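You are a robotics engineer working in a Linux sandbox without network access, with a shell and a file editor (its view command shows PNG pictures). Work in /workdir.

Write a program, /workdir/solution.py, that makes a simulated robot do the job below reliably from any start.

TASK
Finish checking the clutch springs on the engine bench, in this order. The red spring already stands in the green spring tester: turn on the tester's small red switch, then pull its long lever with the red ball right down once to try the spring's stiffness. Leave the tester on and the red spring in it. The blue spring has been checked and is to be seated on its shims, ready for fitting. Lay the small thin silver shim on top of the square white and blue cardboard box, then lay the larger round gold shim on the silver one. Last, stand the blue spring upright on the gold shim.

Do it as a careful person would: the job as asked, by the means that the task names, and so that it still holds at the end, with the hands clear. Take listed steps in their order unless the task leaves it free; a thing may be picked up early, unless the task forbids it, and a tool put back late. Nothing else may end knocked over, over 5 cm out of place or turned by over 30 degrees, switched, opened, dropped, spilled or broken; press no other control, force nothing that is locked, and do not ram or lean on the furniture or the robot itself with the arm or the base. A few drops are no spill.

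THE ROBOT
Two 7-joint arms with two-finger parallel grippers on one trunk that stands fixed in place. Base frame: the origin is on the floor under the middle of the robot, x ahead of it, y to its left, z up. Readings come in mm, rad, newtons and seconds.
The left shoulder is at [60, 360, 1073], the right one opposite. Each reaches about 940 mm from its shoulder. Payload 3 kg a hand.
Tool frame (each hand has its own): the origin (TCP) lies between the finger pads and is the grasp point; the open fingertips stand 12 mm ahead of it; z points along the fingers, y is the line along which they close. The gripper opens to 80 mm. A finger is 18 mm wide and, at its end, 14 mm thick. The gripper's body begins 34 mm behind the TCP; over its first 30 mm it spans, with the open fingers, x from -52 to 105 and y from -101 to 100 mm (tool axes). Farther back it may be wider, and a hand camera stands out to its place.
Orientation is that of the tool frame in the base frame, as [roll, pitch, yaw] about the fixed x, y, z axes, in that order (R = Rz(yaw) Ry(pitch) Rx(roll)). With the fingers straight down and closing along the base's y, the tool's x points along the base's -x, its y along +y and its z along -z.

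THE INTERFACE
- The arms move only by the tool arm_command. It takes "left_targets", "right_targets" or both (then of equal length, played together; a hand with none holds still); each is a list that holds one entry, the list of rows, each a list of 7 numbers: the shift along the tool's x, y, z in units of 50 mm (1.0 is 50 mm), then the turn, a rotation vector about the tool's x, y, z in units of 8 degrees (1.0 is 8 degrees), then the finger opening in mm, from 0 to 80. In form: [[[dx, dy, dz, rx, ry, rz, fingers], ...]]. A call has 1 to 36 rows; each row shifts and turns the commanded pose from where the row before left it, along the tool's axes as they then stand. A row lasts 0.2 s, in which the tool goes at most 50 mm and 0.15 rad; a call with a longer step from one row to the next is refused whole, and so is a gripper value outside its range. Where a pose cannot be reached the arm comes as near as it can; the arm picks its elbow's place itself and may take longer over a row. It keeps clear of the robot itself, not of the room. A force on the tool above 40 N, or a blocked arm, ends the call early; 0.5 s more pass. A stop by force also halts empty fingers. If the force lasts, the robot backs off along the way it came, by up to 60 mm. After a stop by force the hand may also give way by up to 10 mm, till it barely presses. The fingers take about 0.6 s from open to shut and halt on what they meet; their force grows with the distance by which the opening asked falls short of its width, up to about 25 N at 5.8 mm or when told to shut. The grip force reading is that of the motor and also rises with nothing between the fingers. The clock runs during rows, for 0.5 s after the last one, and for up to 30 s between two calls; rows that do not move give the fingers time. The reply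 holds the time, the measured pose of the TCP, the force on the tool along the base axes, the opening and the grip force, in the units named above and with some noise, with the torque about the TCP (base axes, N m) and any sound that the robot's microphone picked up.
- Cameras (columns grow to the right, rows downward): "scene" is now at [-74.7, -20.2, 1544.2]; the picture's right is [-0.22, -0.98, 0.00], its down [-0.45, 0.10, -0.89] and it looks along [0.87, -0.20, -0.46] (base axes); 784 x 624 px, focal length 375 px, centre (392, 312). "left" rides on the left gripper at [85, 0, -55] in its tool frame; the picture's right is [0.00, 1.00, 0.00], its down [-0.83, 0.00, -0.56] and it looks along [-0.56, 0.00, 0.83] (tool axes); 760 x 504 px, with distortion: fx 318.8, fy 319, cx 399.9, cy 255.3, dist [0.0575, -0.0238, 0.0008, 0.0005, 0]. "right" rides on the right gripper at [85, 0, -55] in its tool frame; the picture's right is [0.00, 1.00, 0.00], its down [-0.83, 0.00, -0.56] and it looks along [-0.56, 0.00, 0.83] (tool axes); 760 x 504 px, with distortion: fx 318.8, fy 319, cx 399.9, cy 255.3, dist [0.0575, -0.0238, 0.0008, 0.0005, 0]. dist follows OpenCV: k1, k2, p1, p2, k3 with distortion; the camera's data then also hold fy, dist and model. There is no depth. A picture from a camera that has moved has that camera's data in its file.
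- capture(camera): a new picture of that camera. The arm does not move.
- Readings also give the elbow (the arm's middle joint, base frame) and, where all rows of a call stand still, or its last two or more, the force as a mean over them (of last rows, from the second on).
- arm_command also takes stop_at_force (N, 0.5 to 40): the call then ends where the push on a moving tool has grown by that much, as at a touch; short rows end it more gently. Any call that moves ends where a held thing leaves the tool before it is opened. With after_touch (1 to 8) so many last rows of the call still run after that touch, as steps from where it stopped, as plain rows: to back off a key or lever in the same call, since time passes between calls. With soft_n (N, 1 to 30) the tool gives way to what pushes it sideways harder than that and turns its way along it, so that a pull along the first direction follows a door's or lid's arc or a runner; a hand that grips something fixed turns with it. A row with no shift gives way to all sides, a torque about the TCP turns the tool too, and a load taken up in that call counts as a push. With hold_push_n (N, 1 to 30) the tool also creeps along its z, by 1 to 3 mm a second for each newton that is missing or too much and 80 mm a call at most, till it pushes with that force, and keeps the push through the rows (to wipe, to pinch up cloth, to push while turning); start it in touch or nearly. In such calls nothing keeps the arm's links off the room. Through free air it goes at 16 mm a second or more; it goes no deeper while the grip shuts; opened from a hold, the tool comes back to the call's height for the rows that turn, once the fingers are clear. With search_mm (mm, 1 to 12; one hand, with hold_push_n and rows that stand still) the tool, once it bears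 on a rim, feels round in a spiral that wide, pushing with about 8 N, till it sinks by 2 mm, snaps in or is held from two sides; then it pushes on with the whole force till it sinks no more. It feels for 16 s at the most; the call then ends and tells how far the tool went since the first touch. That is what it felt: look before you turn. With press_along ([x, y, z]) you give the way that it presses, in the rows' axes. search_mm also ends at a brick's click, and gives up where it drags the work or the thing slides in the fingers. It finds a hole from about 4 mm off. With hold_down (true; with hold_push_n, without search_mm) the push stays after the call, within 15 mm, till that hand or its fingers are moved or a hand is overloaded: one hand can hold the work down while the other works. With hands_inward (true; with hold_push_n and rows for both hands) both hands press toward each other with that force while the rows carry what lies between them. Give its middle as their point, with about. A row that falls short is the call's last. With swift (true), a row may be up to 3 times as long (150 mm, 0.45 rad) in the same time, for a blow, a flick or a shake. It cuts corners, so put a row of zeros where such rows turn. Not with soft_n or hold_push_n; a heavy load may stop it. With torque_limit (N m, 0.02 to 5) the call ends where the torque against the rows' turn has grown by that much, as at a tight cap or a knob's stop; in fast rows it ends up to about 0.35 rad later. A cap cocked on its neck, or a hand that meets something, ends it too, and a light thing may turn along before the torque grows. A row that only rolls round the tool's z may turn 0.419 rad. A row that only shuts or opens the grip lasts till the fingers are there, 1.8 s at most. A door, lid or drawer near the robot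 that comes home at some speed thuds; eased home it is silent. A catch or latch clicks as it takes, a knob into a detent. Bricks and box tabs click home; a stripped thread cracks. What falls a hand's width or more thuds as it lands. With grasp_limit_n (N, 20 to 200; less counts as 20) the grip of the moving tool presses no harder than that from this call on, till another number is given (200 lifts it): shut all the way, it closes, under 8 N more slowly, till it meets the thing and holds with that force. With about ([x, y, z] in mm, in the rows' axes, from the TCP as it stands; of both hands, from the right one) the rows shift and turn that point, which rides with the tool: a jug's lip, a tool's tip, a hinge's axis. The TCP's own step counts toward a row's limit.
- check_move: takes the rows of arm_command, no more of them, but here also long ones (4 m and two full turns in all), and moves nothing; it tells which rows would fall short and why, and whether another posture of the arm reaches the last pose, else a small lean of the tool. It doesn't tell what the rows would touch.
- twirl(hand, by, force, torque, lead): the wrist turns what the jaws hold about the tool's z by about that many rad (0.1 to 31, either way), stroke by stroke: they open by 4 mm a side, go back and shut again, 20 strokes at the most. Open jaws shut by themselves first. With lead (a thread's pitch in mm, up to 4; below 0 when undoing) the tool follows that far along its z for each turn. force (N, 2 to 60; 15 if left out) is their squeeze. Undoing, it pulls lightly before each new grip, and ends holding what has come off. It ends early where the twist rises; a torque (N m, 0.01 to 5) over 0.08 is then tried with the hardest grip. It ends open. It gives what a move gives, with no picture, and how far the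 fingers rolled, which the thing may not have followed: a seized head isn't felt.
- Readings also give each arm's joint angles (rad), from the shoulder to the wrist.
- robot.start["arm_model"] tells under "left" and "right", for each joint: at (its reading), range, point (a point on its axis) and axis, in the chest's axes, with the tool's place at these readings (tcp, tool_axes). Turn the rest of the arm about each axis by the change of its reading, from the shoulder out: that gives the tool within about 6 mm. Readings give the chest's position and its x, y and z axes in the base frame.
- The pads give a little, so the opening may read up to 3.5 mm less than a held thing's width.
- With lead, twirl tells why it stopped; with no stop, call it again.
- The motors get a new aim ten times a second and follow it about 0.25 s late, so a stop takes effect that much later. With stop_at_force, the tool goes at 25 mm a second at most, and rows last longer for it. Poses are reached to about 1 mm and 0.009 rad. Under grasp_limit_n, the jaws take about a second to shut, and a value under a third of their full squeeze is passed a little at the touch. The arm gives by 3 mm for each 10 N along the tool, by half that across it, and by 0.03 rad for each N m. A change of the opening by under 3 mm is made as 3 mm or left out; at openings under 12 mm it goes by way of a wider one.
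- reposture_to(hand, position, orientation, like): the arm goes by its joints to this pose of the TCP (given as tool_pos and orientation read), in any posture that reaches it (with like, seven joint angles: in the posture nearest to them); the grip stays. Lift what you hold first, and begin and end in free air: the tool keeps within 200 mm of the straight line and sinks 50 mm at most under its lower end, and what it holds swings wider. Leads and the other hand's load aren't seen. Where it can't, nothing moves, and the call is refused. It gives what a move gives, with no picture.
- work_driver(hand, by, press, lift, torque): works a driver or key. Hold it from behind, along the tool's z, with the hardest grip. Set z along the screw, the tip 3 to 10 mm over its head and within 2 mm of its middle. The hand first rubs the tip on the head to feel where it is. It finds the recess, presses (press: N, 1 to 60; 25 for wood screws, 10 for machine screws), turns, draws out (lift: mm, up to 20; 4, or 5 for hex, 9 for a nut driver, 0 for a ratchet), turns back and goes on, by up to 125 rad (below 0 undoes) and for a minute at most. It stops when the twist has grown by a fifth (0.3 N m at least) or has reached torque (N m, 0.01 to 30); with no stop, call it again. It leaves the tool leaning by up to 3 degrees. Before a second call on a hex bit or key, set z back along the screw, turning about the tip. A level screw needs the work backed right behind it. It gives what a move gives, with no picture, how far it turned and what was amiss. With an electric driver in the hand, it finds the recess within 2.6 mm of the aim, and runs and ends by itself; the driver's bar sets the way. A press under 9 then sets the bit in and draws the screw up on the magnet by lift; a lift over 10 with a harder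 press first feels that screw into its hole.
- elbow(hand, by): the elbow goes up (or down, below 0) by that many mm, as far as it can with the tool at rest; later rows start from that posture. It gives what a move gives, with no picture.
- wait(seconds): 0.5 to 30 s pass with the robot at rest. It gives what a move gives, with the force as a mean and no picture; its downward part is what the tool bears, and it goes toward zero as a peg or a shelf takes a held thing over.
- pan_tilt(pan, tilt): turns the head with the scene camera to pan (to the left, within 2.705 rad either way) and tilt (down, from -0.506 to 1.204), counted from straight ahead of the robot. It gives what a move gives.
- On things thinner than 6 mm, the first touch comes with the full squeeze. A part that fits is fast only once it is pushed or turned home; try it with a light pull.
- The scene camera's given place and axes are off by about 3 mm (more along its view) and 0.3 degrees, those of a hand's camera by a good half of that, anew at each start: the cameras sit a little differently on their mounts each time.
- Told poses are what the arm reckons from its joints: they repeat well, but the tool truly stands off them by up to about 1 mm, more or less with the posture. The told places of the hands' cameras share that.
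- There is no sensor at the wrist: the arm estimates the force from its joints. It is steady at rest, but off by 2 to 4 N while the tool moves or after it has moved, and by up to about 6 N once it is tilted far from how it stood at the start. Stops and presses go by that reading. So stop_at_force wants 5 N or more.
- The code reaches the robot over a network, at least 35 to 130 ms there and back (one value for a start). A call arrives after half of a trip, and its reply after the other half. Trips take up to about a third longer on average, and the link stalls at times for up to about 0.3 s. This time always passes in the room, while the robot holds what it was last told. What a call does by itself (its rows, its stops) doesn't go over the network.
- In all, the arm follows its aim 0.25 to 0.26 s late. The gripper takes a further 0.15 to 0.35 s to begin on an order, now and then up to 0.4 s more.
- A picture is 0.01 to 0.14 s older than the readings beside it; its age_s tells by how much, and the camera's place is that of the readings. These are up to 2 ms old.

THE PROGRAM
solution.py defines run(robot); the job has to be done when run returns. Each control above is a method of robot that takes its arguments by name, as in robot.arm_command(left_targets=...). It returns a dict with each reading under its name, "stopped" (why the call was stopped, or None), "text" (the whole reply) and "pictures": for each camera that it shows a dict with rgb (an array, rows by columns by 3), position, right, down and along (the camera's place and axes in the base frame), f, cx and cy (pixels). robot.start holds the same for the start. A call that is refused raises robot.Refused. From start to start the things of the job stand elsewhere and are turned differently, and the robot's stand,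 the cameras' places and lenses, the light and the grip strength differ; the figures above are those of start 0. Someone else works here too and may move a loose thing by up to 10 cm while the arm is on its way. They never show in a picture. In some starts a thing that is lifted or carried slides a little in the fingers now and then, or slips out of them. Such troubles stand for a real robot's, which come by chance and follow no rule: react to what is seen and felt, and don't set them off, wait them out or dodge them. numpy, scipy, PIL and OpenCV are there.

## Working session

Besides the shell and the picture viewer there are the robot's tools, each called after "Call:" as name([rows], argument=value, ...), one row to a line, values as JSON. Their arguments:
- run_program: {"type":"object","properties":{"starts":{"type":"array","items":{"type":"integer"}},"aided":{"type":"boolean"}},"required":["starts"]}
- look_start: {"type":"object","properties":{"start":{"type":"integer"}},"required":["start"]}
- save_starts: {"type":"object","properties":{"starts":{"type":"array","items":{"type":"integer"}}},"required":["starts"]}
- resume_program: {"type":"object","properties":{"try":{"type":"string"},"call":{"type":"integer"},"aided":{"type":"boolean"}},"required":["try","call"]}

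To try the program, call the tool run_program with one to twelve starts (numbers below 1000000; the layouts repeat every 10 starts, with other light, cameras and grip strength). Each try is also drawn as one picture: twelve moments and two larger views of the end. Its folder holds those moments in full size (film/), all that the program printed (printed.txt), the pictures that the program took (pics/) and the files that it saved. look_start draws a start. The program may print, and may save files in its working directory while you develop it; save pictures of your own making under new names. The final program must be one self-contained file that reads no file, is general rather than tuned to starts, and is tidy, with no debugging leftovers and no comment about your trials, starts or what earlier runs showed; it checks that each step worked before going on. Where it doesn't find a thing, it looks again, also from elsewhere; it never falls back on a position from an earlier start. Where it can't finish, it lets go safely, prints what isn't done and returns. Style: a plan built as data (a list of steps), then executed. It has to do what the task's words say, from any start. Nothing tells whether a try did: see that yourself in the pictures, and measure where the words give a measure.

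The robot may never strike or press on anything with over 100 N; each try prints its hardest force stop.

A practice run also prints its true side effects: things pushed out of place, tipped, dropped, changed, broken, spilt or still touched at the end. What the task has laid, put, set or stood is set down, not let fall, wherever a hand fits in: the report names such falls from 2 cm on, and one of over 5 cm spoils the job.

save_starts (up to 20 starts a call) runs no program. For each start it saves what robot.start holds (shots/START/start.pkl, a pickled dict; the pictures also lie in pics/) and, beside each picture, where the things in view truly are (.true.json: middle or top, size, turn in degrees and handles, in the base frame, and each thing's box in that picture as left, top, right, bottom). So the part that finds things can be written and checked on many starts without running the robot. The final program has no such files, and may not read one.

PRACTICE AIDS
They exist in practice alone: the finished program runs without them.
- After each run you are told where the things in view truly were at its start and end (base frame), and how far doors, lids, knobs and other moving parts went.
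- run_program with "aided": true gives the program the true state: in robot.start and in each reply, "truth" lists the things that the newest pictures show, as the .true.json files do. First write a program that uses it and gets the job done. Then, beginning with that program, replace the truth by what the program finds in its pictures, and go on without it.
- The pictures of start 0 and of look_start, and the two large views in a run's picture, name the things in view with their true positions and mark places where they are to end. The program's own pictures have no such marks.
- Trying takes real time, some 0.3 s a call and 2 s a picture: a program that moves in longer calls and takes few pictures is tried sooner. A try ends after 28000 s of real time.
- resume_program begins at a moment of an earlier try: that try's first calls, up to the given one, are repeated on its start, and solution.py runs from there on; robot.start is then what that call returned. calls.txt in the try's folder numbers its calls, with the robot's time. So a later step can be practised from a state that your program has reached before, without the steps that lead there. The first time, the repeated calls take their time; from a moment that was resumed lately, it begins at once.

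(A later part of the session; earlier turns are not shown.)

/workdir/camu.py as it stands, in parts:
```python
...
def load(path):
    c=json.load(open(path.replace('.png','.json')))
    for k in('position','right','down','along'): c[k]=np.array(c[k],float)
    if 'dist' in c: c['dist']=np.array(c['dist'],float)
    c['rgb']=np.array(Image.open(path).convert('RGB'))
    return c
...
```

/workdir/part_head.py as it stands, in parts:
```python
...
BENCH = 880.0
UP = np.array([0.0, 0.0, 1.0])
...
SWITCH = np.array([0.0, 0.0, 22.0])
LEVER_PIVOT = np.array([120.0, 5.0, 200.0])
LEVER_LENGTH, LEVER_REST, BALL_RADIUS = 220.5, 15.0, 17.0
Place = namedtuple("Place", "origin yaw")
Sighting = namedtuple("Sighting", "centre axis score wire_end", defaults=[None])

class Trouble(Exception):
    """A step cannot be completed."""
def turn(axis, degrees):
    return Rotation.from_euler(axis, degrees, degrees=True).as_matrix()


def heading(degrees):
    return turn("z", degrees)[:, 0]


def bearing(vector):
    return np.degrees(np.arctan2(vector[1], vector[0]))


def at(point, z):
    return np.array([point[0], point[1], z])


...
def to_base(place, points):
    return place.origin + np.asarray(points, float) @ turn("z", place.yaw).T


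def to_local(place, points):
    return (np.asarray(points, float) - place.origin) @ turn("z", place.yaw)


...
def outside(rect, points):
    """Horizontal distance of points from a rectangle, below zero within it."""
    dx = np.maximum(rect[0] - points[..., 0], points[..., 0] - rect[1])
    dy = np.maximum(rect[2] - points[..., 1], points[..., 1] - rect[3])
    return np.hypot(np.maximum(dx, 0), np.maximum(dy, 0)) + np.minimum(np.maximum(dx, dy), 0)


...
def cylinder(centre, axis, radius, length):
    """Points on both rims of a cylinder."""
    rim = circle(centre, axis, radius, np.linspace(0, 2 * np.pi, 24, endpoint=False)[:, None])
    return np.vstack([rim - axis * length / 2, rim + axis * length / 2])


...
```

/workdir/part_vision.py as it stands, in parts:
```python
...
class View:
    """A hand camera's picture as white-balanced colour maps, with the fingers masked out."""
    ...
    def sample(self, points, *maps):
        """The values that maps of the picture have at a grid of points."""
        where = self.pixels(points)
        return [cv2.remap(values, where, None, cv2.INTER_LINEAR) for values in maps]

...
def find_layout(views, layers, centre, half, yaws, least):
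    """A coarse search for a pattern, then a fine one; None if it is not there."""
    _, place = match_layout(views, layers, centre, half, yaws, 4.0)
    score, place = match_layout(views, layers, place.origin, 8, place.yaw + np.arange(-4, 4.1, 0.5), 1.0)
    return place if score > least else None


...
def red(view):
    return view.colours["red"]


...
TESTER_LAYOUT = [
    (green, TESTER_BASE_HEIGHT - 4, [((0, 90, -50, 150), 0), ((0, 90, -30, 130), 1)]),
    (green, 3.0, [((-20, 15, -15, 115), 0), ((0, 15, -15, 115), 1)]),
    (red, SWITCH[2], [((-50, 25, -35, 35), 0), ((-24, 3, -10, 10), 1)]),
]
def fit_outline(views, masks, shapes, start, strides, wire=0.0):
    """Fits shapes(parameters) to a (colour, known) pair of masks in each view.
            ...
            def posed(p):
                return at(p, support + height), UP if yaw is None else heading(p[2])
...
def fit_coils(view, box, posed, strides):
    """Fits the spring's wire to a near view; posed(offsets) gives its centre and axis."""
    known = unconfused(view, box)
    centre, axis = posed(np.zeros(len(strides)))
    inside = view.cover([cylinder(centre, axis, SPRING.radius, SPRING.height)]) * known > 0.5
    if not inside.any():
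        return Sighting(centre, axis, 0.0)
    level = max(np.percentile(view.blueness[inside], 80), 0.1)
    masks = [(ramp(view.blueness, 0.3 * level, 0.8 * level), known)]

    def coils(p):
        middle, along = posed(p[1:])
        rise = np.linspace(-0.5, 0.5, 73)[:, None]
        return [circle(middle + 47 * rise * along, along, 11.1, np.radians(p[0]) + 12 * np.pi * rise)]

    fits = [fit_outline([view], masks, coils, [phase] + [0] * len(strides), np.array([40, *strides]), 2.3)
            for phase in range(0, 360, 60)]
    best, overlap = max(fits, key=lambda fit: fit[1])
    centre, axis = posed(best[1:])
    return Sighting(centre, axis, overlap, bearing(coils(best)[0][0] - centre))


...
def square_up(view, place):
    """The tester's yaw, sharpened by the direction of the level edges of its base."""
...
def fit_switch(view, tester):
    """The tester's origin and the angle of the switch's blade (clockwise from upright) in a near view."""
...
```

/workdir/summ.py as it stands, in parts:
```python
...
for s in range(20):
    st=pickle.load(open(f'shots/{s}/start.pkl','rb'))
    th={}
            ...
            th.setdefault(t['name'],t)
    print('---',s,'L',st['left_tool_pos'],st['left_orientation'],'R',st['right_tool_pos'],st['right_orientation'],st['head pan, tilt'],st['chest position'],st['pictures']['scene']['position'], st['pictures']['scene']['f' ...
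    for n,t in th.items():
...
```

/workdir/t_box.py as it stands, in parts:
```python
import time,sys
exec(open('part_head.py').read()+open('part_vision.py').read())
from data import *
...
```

```bash
cd /workdir; python3 - <<'E'
import pickle
for s in range(20):
    st=pickle.load(open(f'shots/{s}/start.pkl','rb'))
    if s%3==0: print(s,st['left_tool_pos'],st['left_orientation'],st['right_tool_pos'],st['right_orientation'],st['chest position'])
s=open('part_vision.py').read()
s=s.replace('''    centre, axis = posed(best[1:])
    return Sighting(centre, axis, overlap, bearing(coils(best)[0][0] - centre))
''','''    return Sighting(*posed(best[1:]), overlap)
''')
open('part_vision.py','w').write(s)
s=open('part_head.py').read()
s=s.replace('''"centre axis score wire_end", defaults=[None])''','''"centre axis score")''')
open('part_head.py','w').write(s)
L=pickle.load(open('runs/009_start2/log.pkl','rb'))
print({x[:260] for e in L if e[0]=='move' for x in e[6] if 'row 5' in x or 'row 8' in x})
E
```

```text
0 [402.1, 86.3, 1389.5] [3.142, 0.002, 3.141] [338.1, -232.8, 1473.9] [3.141, 0.0, -3.142] [-0.0, 0.0, 1072.9]
3 [298.9, 152.4, 1475.8] [3.141, 0.0, 3.141] [445.6, -191.5, 1389.1] [3.142, -0.002, 3.142] [-0.1, 0.1, 1073.0]
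6 [374.3, 169.2, 1448.7] [-3.141, 0.0, -3.141] [497.2, -244.1, 1389.4] [-3.141, 0.0, 3.142] [0.0, 0.1, 1073.1]
9 [297.2, 157.3, 1483.4] [3.141, 0.0, 3.141] [458.4, -159.1, 1389.4] [-3.141, 0.0, 3.141] [-0.0, 0.1, 1073.0]
12 [384.8, 142.6, 1410.3] [-3.14, 0.002, 3.141] [297.3, -157.0, 1466.8] [3.142, 0.0, 3.14] [-0.0, 0.1, 1073.0]
15 [417.6, 247.2, 1417.5] [-3.141, 0.0, -3.14] [327.1, -74.2, 1435.3] [-3.142, 0.0, -3.14] [-0.1, 0.0, 1073.0]
18 [401.5, 84.6, 1389.7] [3.141, 0.002, -3.142] [432.9, -218.7, 1389.7] [3.142, 0.0, -3.141] [0.0, 0.2, 1073.0]
{"stopped in row 8 (left hand): the force on the tool changed by as much as was asked; the commanded pose now lies on the row's line, as far along as the tool got", 'stopped in row 5 (left hand): the held thing left the tool; the commanded pose is now the measured one'}
```

```bash
cd /workdir; cat > part_arm.py <<'E'


# ------------------------------------------------------------------ moving

def pose(point, yaw=0.0, lean=0.0, roll=0.0):
    """A pose of the tool: the fingers point down, leaning toward the yaw's heading, the camera behind."""
    return np.array([*point, yaw, lean, roll], float)


def axes(where):
    return turn("ZY", [where[3], -where[4]]) @ np.diag([-1.0, 1.0, -1.0]) @ turn("z", where[5])


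def shifted(where, shift):
    return where + np.r_[shift, 0, 0, 0]


def raised(where, z):
    return pose(at(where, z), *where[3:])


def between(start, end, step):
    """Poses from just after one to another, a step or 7 degrees apart at the most."""
    change = end - start
    count = int(np.ceil(max(np.linalg.norm(change[:3]) / step, np.abs(change[3:]).sum() / 7, 1)))
    return [start + change * k / count for k in range(1, count + 1)]


def tip_depth(lean):
    """How far the lowest edge of the fingertips is below the TCP."""
    return 12 * np.cos(np.radians(lean)) + 9 * abs(np.sin(np.radians(lean)))


def hand_points(opening):
    """Points on the fingers, body, camera and wrist, in the tool frame."""
    ring = np.linspace(0, 2 * np.pi, 12, endpoint=False)
    across = np.linspace(-102, 102, 18)
    points = [(x, side * (opening / 2 + out), z) for x, side in product((-9, 0, 9), (-1, 1))
              for out, z in ((0, 12), (14, 12), (17, -8), (27, -30))]
    points += [*product((-20, 0, 20), across, [-34]), *product((-32, 32), across, [-75])]
    points += [(85 + 19 * np.cos(a), y, -55 + 19 * np.sin(a)) for a in ring for y in (-14, 14)]
    points += [(52 * np.cos(a), 52 * np.sin(a), z) for a in ring for z in (-115, -180, -250)]
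    return np.array(points, float)


Obstacle = namedtuple("Obstacle", "place rect rounding top")


def clearance(poses, opening, obstacles):
    """The least gap between the hand at these poses and the obstacles; height counts double."""
    hand = hand_points(opening)
    points = np.vstack([where[:3] + hand @ axes(where).T for where in poses])
    return min(np.maximum(outside(o.rect, to_local(o.place, points)) - o.rounding,
                          2 * (points[:, 2] - o.top)).min() for o in obstacles)


class Arm:
    """One arm, moved by absolute poses."""

    def __init__(self, robot, side):
        self.robot, self.side, self.reply = robot, side, robot.start
        self.sign = 1 if side == "left" else -1
        self.shoulder = np.array([60.0, 360.0 * self.sign, 1073.0])
        self.rest = pose([390, 450 * self.sign, 1260])
        self.opening = 80.0
        self.pose = pose(self.position)
        self.aim = (self.position, self.rotation)

    @property
    def position(self):
        return np.array(self.reply[self.side + "_tool_pos"], float)

    @property
    def rotation(self):
        return Rotation.from_euler("xyz", self.reply[self.side + "_orientation"]).as_matrix()

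    @property
    def force(self):
        return np.array(self.reply[self.side + "_contact_force"], float)

    @property
    def width(self):
        return self.reply[self.side + "_width"]

    def azimuth(self, point):
        return bearing(point[:2] - self.shoulder[:2])

    def reaches(self, where):
        """Whether the wrist is within the arm's span and the hand's twist within its range."""
        along = axes(where)[:, 2]
        flange = where[:3] - 207 * along
        back = at(self.shoulder - flange, 0)
        back -= along * (back @ along)
        span = np.linalg.norm(flange + 88 * back / np.linalg.norm(back) - self.shoulder)
        return 280 < span < 700 and -195 <= self.sign * (where[3] - self.azimuth(where)) <= 100

    def send(self, rows, **options):
        self.reply = self.robot.arm_command(**{self.side + "_targets": [rows]}, **options)

    def move(self, *stops, step=40.0, opening=None, loaded=False, **options):
        """Goes through the poses, a step to the row; False if it was stopped or fell short."""
        self.opening = self.opening if opening is None else opening
        way = [where for start, end in zip((self.pose, *stops), stops) for where in between(start, end, step)]
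        way += way[-1:] * (step > 10)
        for first in range(0, len(way), 36):
            rows, (point, tool) = [], self.aim
            for where in way[first:first + 36]:
                twist = Rotation.from_matrix(tool.T @ axes(where)).as_rotvec(degrees=True)
                rows.append(np.r_[tool.T @ (where[:3] - point) / 50, twist / 8, self.opening].tolist())
                point, tool = where[:3], axes(where)
            start = self.pose
            self.send(rows, **options)
            self.pose, self.aim = where, (point, tool)
            if self.reply["stopped"] or (not loaded and np.linalg.norm(self.position - point) > 5):
                self.resume_from([start, *way[first:first + 36]])
                return False
        if not loaded:
            error = Rotation.from_matrix(tool.T @ self.rotation).as_rotvec()
            self.aim = ((point + self.position) / 2, tool @ Rotation.from_rotvec(0.3 * error).as_matrix())
        return True

    def resume_from(self, way):
        """Takes up the measured pose after a move that ended somewhere along its way."""
        def askew(where):
            return np.degrees(Rotation.from_matrix(axes(where).T @ self.rotation).magnitude())

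        nearest = min(way, key=askew)
        self.pose = pose(self.position, *nearest[3:])
        self.aim = (self.position, self.rotation)
        if askew(nearest) > 4:
            self.straighten()

    def straighten(self):
        """Turns the tool in place to the orientation that it is meant to have."""
        twist = Rotation.from_matrix(self.rotation.T @ axes(self.pose)).as_rotvec(degrees=True)
        count = int(np.linalg.norm(twist) / 6) + 1
        self.send([np.r_[0, 0, 0, twist / count / 8, self.opening].tolist()] * count)
        self.aim = (self.aim[0], axes(self.pose))

    def grip(self, opening):
        self.opening = opening
        self.send([[0, 0, 0, 0, 0, 0, float(opening)]] * 2)
        return self.width

    def feel_down(self, expected, overrun=4.0):
        """Lowers the tool until it touches; returns how far above the expected height that was."""
        stages = [(expected + 7, 5.0, 8.0), (expected - overrun, 1.0, 5.0)]
        for depth, step, force in stages:
            if self.pose[2] > depth and not self.move(raised(self.pose, depth), step=step, stop_at_force=force):
                break
        else:
            return None
        touched = self.position[2]
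        if touched > expected + 2 and self.move(raised(self.pose, touched - 3), step=0.7, stop_at_force=5):
            return self.feel_down(expected, overrun)
        return self.position[2] - expected

    def look(self):
        picture = self.robot.capture(camera=self.side)["pictures"][self.side]
        return View(picture, self.position, self.rotation, self.width)
E
cat > part_job1.py <<'E'


# ------------------------------------------------------------------ the tester

class Tester:
    """Finds the spring tester and works its switch and lever with one arm."""

    def __init__(self, arm):
        self.arm, self.place = arm, None

    def find(self):
        for x, y, lean in ((500, -200, 8), (500, 30, 8), (500, -430, 8), (560, -200, 25), (380, -200, 0)):
            self.arm.move(pose([x, y, 1170], 0, lean))
            view = self.arm.look()
            place = find_layout([view], TESTER_LAYOUT, [x + 200, y], 320, range(-40, 41, 5), 0.5)
            if place and self.measure(Place(place.origin, square_up(view, place))):
                return
        raise Trouble("the spring tester was not found")

    def measure(self, rough):
        """Locates the switch from three sides; the error of the camera's mount turns with the hand and drops out."""
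        rows, origins, yaws = [], [], []
        for twist in (35, -35, 0):
            yaw = rough.yaw + twist
            self.arm.move(pose(rough.origin + 95 * UP - 40 * heading(yaw), yaw), opening=30)
            view = self.arm.look()
            origin, _, overlap = fit_switch(view, rough)
            if overlap < 0.6:
                self.arm.move(raised(self.arm.pose, BENCH + 200))
                return False
            rows.append(np.hstack([np.eye(2), turn("z", yaw)[:2, :2]]))
            origins.append(origin[:2])
            yaws.append(square_up(view, rough))
        solution = np.linalg.lstsq(np.vstack(rows), np.concatenate(origins), rcond=None)[0]
        self.place = Place(at(solution, BENCH), np.median(yaws))
        return True

    def at_switch(self, right, tip_height):
        """The hand upright, shifted to the right of the switch's axis, its fingertips above that axis."""
        return pose(to_base(self.place, SWITCH + [-19, -right, tip_height + 12]), self.place.yaw)

    def switch_on(self):
        """The switch is too low to be turned by the wrist, so each finger turns it half of the way."""
        arm = self.arm
        for attempt, aside in enumerate((0, 2.5, -2.5, 0)):
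            arm.move(self.at_switch(aside - 1.5, 30), opening=30)
            arm.move(self.at_switch(aside - 1.5, -1), step=5, stop_at_force=8)
            arm.move(self.at_switch(aside - 11, -13), self.at_switch(aside - 13, -13), step=1.5, stop_at_force=10)
            arm.move(shifted(arm.pose, -8 * heading(self.place.yaw + 90)), self.at_switch(aside, 7.5), step=5)
            arm.move(self.at_switch(aside + 20, 7.5), step=1.5, stop_at_force=10)
            arm.move(self.at_switch(aside + 12, 10), self.at_switch(aside + 12, 40), step=8)
            if self.is_on():
                return
        raise Trouble("the tester did not come on")

    def is_on(self):
        """Whether the display shows figures and the switch points to ON, as far as each can be seen."""
        self.arm.move(pose(to_base(self.place, [-45, 25, 110]), self.place.yaw))
        view = self.arm.look()
        _, angle, overlap = fit_switch(view, self.place)
        return overlap > 0.6 and abs((angle - 45 + 90) % 180 - 90) < 15 and shows_figures(view, self.place)

    def at_lever(self, angle, back=0.0):
        """The open hand pointing along the lever, its upper finger on the ball at this angle of pull."""
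        slope = np.radians(LEVER_REST + angle)
        ball = to_base(self.place, LEVER_PIVOT + LEVER_LENGTH * np.array([-np.sin(slope), 0, np.cos(slope)]))
        where = pose(ball, self.place.yaw, max(48.0, LEVER_REST + angle - 3), -90)
        return shifted(where, axes(where) @ [0, BALL_RADIUS - 40, -back])

    def lever_state(self):
        """The angle to which the hand has come, and the force with which the lever pushes back."""
        arm = self.arm
        x, _, z = to_local(self.place, arm.position + (40 - BALL_RADIUS) * arm.rotation[:, 1]) - LEVER_PIVOT
        return np.degrees(np.arctan2(-x, z)) - LEVER_REST, arm.force @ arm.rotation[:, 1]

    def pull_lever(self):
        arm = self.arm
        arm.move(pose(to_base(self.place, [-150, 0, 270]), self.place.yaw, 20), opening=80)
        arm.move(pose(self.at_lever(-2, 150)[:3], self.place.yaw, 48), self.at_lever(-2, 90))
        ball = fit_ball(arm.look(), self.place)
        print('ball', ball)
        arm.move(self.at_lever(-2), step=15)
        arm.move(*map(self.at_lever, range(0, 51, 2)), step=9, loaded=True)
        for goal in [*range(52, 70, 2), *np.arange(69, 78, 0.5)]:
            done = arm.move(self.at_lever(goal), step=1.0, loaded=True)
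            angle, force = self.lever_state()
            print(goal, round(angle, 1), round(force, 1), arm.force, arm.width, done, DBG(arm))
            if goal > 70 and (not done or force > 34 or goal - angle > 1.0):
                break
        arm.move(*map(self.at_lever, np.arange(angle - 1, 50, -1)), step=2.5, loaded=True)
        arm.move(*map(self.at_lever, range(50, -3, -2)), step=9, loaded=True)
        arm.move(self.at_lever(-2, 90), step=20)
        arm.move(pose(self.at_lever(-2, 150)[:3], self.place.yaw, 48), arm.rest)
E
cat >> part_vision.py <<'E'


def shows_figures(view, tester):
    """Whether anything is written on the tester's display."""
    y, z = np.meshgrid(np.arange(34, 104, 0.5), np.arange(15, 30, 0.5))
    light, = view.sample(to_base(tester, np.dstack([0 * y, y, z])), view.light)
    strokes = cv2.morphologyEx(light, cv2.MORPH_BLACKHAT, np.ones((1, 15), np.uint8))
    print('figures', np.percentile(strokes, 98))
    return np.percentile(strokes, 98) > 0.15


def fit_ball(view, tester):
    """How far the lever's ball is to the left of where it should rest, or None if it is not there."""
    slope = np.radians(LEVER_REST)
    rest = to_base(tester, LEVER_PIVOT + LEVER_LENGTH * np.array([-np.sin(slope), 0, np.cos(slope)]))
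    sight = (rest - view.eye) / np.linalg.norm(rest - view.eye)

    def ball(p):
        return [cylinder(rest + p[:2] @ view.axes[:2], sight, BALL_RADIUS, 0)]

    best, overlap = fit_outline([view], [(red(view), view.clear)], ball, [0, 0], np.array([3, 3]))
    return best, overlap
E
cat > test_tail1.py <<'E'

def DBG(arm):
    r=arm.robot.capture(camera='scene') if False else arm.reply
    return [(t['name'][-6:],t.get('now')) for t in r.get('truth',[]) if 'now' in t and 'tester' in t['name'] and 'ram' not in t['name']]
def run(robot):
    np.set_printoptions(precision=1,suppress=True)
    L,R=Arm(robot,'left'),Arm(robot,'right')
    L.move(L.rest)
    T=Tester(R); T.find()
    k=[t for t in robot.start['truth'] if t['name']=='spring tester switch'][0]['pivot']
    print('knob err',(T.place.origin-k)[:2],T.place.yaw)
    send=R.send
    def s2(rows,**o):
        send(rows,**o)
        if 'stop_at_force' in o or R.reply['stopped']: print('  ',to_local(T.place,R.position)-SWITCH-[0,0,12],R.force,(R.reply['stopped'] or '')[:70],'click' in R.reply['text'],DBG(R))
    R.send=s2
    T.is_on()
    T.switch_on()
    T.pull_lever()
E
cat part_head.py part_vision.py part_arm.py part_job1.py test_tail1.py > solution.py; python3 -c "import solution"
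```

```text
(no output)
```

Call:
run_program(starts=[1], aided=true)

```text
start 1: the program ran to its end; ended at 145 s after 61 calls; force stops 2, the hardest at 42 N; side effects: none; picture: runs/010_start1/film.png
truly, at the start (base frame, mm): spring tester switch middle [718.0, -170.0, 902.0], turned to 0.0 degrees (shut 0.0, open 90.0); spring tester lever middle [822.0, -165.0, 1183.0], turned to -0.0 degrees (shut 0.0, open 80.0); 2.00 mm valve shim middle [660.0, -137.0, 881.0], turned -149.0 degrees; clutch kit box middle [685.0, 92.0, 905.0], turned -132.0 degrees; ride height shim middle [482.0, 155.0, 883.0], turned -77.0 degrees; clutch spring middle [475.0, -101.0, 892.0], turned -7.0 degrees
truly, at the end (base frame, mm): spring tester switch middle [718.0, -170.0, 902.0], turned to 90.0 degrees (shut 0.0, open 90.0); spring tester lever middle [822.0, -165.0, 1183.0], turned to -0.0 degrees (shut 0.0, open 80.0); 2.00 mm valve shim middle [660.0, -137.0, 881.0], turned -149.0 degrees; clutch kit box middle [685.0, 92.0, 905.0], turned -132.0 degrees; ride height shim middle [482.0, 155.0, 883.0], turned -77.0 degrees; clutch spring middle [475.0, -101.0, 892.0], turned -7.0 degrees; cylinder head middle [583.0, -470.0, 925.0], turned 98.0 degrees; job card pad middle [526.0, 520.0, 884.0], turned -94.0 degrees
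truly, parts that move: spring tester switch turns from 0 (shut) to 90 (open) degrees: 0 at the start, 0 to 90 on the way, 90 at the end; spring tester lever turns from 0 (shut) to 80 (open) degrees: -0 at the start, -0 to -0 on the way, -0 at the end; upper coils slides from 0 (shut) to 14 (open) mm: -0 at the start, -0 to -0 on the way, -0 at the end; spring tester ram slides from 0 (shut) to 55 (open) mm: -0 at the start, -0 to -0 on the way, -0 at the end; keys drawer slides from 0 (shut) to 377 (open) mm: 0 at the start, 0 to 0 on the way, 0 at the end; spanners drawer slides from 0 (shut) to 377 (open) mm: 0 at the start, 0 to 0 on the way, 0 at the end; 2.55 drawer slides from 0 (shut) to 115 (open) mm: -0 at the start, -0 to -0 on the way, -0 at the end; 2.25 drawer slides from 0 (shut) to 115 (open) mm: -0 at the start, -0 to -0 on the way, -0 at the end
 (' lever', -0.0)]
figures 0.7395534
ball (array([-2.6, -2.7]), np.float64(0.9049311280250549))
   [ 65.5   5.  417. ] [-1.9 -2.3  2.4] stopped in row 7 (right hand): the force on the tool passed its limit  False [('switch', 90.0), (' lever', -0.0)]
   [ 67.1   5.7 412.7] [ 0.6 -1.1 -3.2] stopped in row 5 (right hand): the force on the tool passed its limit  False [('switch', 90.0), (' lever', -0.0)]
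52 52.3 1.0 [-0.8 -0.7 -0.7] 80.0 True [('switch', 90.0), (' lever', -0.0)]
54 54.3 0.2 [-0.2 -3.3 -0.1] 80.0 True [('switch', 90.0), (' lever', -0.0)]
56 56.4 0.4 [-2.  -2.9  0.4] 80.0 True [('switch', 90.0), (' lever', -0.0)]
58 58.7 -0.9 [ 0.  -1.3  0.9] 80.0 True [('switch', 90.0), (' lever', -0.0)]
60 60.7 -1.0 [ 0.4 -1.6  0.9] 80.0 True [('switch', 90.0), (' lever', -0.0)]
62 62.6 0.1 [-1.5 -1.9  0.3] 80.0 True [('switch', 90.0), (' lever', -0.0)]
64 64.6 -0.0 [ 0.4 -2.4 -0.1] 80.0 True [('switch', 90.0), (' lever', -0.0)]
66 66.9 -0.0 [-2.3 -2.7  0.5] 80.0 True [('switch', 90.0), (' lever', -0.0)]
68 69.0 0.8 [-1.  -1.3 -0.6] 80.0 True [('switch', 90.0), (' lever', -0.0)]
69.0 69.9 2.7 [ 0.8 -1.5 -2.9] 80.0 True [('switch', 90.0), (' lever', -0.0)]
69.5 70.5 1.4 [-1.5 -2.  -1.2] 80.0 True [('switch', 90.0), (' lever', -0.0)]
70.0 70.8 1.8 [-1.4 -2.6 -1.6] 80.0 True [('switch', 90.0), (' lever', -0.0)]
70.5 71.4 0.4 [-2.1 -2.6 -0.1] 80.0 True [('switch', 90.0), (' lever', -0.0)]
71.0 72.1 0.6 [-2.8 -1.  -0.3] 80.0 True [('switch', 90.0), (' lever', -0.0)]
71.5 72.4 -0.0 [-1.8 -2.7  0.2] 80.0 True [('switch', 90.0), (' lever', -0.0)]
72.0 73.0 1.2 [-1.9 -4.4 -1. ] 80.0 True [('switch', 90.0), (' lever', -0.0)]
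72.5 73.6 0.7 [-1.3 -1.3 -0.6] 80.0 True [('switch', 90.0), (' lever', -0.0)]
73.0 74.0 2.2 [-1.7 -1.3 -2.1] 80.0 True [('switch', 90.0), (' lever', -0.0)]
73.5 74.5 1.5 [-0.3 -3.9 -1.5] 80.0 True [('switch', 90.0), (' lever', -0.0)]
74.0 75.1 1.3 [-1.9 -4.9 -1.2] 80.0 True [('switch', 90.0), (' lever', -0.0)]
74.5 75.7 -1.0 [-1.4 -3.2  1.1] 80.0 True [('switch', 90.0), (' lever', -0.0)]
75.0 76.1 0.1 [-0.7 -1.3 -0.1] 80.0 True [('switch', 90.0), (' lever', -0.0)]
75.5 76.7 0.2 [-0.3 -3.  -0.2] 80.0 True [('switch', 90.0), (' lever', -0.0)]
76.0 77.1 0.1 [ 0.1 -4.7 -0.1] 80.0 True [('switch', 90.0), (' lever', -0.0)]
76.5 77.7 1.6 [ 0.8 -3.8 -1.6] 80.0 True [('switch', 90.0), (' lever', -0.0)]
77.0 78.2 -0.1 [-0.1 -3.2  0.1] 80.0 True [('switch', 90.0), (' lever', -0.0)]
77.5 78.8 -0.0 [-2.  -4.1  0. ] 80.0 True [('switch', 90.0), (' lever', -0.0)]
```

```bash
cd /workdir && ls && cat part_head.py
```

```text
base.py
camu.py
crop.py
data.py
ex1.py
ex2.py
ex3.py
ex4.py
ex5.py
ex6.py
lg.py
mont.py
motion0.py
part_arm.py
part_head.py
part_job1.py
part_vision.py
pics
runs
shots
solution.py
start0
summ.py
t_box.py
t_h.py
t_in.py
t_k.py
t_ph.py
t_shim.py
t_sil.py
t_spr.py
t_v.py
test_tail1.py
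v
"""Checks the red clutch spring on the tester and seats the blue spring on its shims.

Lengths are in mm, angles in degrees and forces in newtons, all in the robot's base frame.
"""
from collections import namedtuple
from itertools import product

import cv2
import numpy as np
from scipy.optimize import minimize
from scipy.spatial.transform import Rotation

# ------------------------------------------------------------------ sizes of the things

BENCH = 880.0
UP = np.array([0.0, 0.0, 1.0])

Thing = namedtuple("Thing", "name radius height colour")
BOX = Thing("box", 85.0, 50.0, "blue")
SILVER = Thing("silver shim", 12.0, 2.0, "grey")
GOLD = Thing("gold shim", 19.5, 6.0, "yellow")
SPRING = Thing("blue spring", 12.5, 50.0, "blue")
SILVER_LABEL, GOLD_HOLE = 7.0, 2.8

# Rectangles are (x0, x1, y0, y1). The box's origin is its middle; the tester's origin is on
# the bench under the root of its switch, with x running back into the tester.
BOX_TOP = (-85, 85, -85, 85)
BOX_BAND = (-85, -51, -85, 85)
BOX_BRAND = (-37, 69, 44, 63)
BOX_TEXT = [(-38, 73, 28, 32), (-36, 73, -9, 8), (19, 70, -74, -59)]
TESTER_BASE, TESTER_BASE_HEIGHT = (0, 200, -30, 130), 45.0
TESTER_COLUMN, TESTER_HEIGHT = (65, 200, -15, 90), 420.0
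SWITCH = np.array([0.0, 0.0, 22.0])
LEVER_PIVOT = np.array([120.0, 5.0, 200.0])
LEVER_LENGTH, LEVER_REST, BALL_RADIUS = 220.5, 15.0, 17.0

Place = namedtuple("Place", "origin yaw")
Sighting = namedtuple("Sighting", "centre axis score")


class Trouble(Exception):
    """A step cannot be completed."""


def turn(axis, degrees):
    return Rotation.from_euler(axis, degrees, degrees=True).as_matrix()


def heading(degrees):
    return turn("z", degrees)[:, 0]


def bearing(vector):
    return np.degrees(np.arctan2(vector[1], vector[0]))


def at(point, z):
    return np.array([point[0], point[1], z])


def apart(a, b):
    """Horizontal distance between two points."""
    return np.hypot(a[0] - b[0], a[1] - b[1])


def to_base(place, points):
    return place.origin + np.asarray(points, float) @ turn("z", place.yaw).T


def to_local(place, points):
    return (np.asarray(points, float) - place.origin) @ turn("z", place.yaw)


def corners(rect, *heights):
    return np.array(list(product(rect[:2], rect[2:], heights)), float)


def outside(rect, points):
    """Horizontal distance of points from a rectangle, below zero within it."""
    dx = np.maximum(rect[0] - points[..., 0], points[..., 0] - rect[1])
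    dy = np.maximum(rect[2] - points[..., 1], points[..., 1] - rect[3])
    return np.hypot(np.maximum(dx, 0), np.maximum(dy, 0)) + np.minimum(np.maximum(dx, dy), 0)


def circle(centre, axis, radius, angles):
    """Points round an axis at a column of angles in radians."""
    u = np.cross(axis, [0.48, 0.6, 0.64])
    u /= np.linalg.norm(u)
    return centre + radius * (np.cos(angles) * u + np.sin(angles) * np.cross(axis, u))


def cylinder(centre, axis, radius, length):
    """Points on both rims of a cylinder."""
    rim = circle(centre, axis, radius, np.linspace(0, 2 * np.pi, 24, endpoint=False)[:, None])
    return np.vstack([rim - axis * length / 2, rim + axis * length / 2])


def grid(centre, half, step):
    """A level square of points; rows run along x and columns along y."""
    ticks = np.arange(-round(half / step), round(half / step) + 1) * step
    x, y = np.meshgrid(ticks, ticks, indexing="ij")
    return np.dstack([x, y, np.zeros_like(x)]) + centre
```

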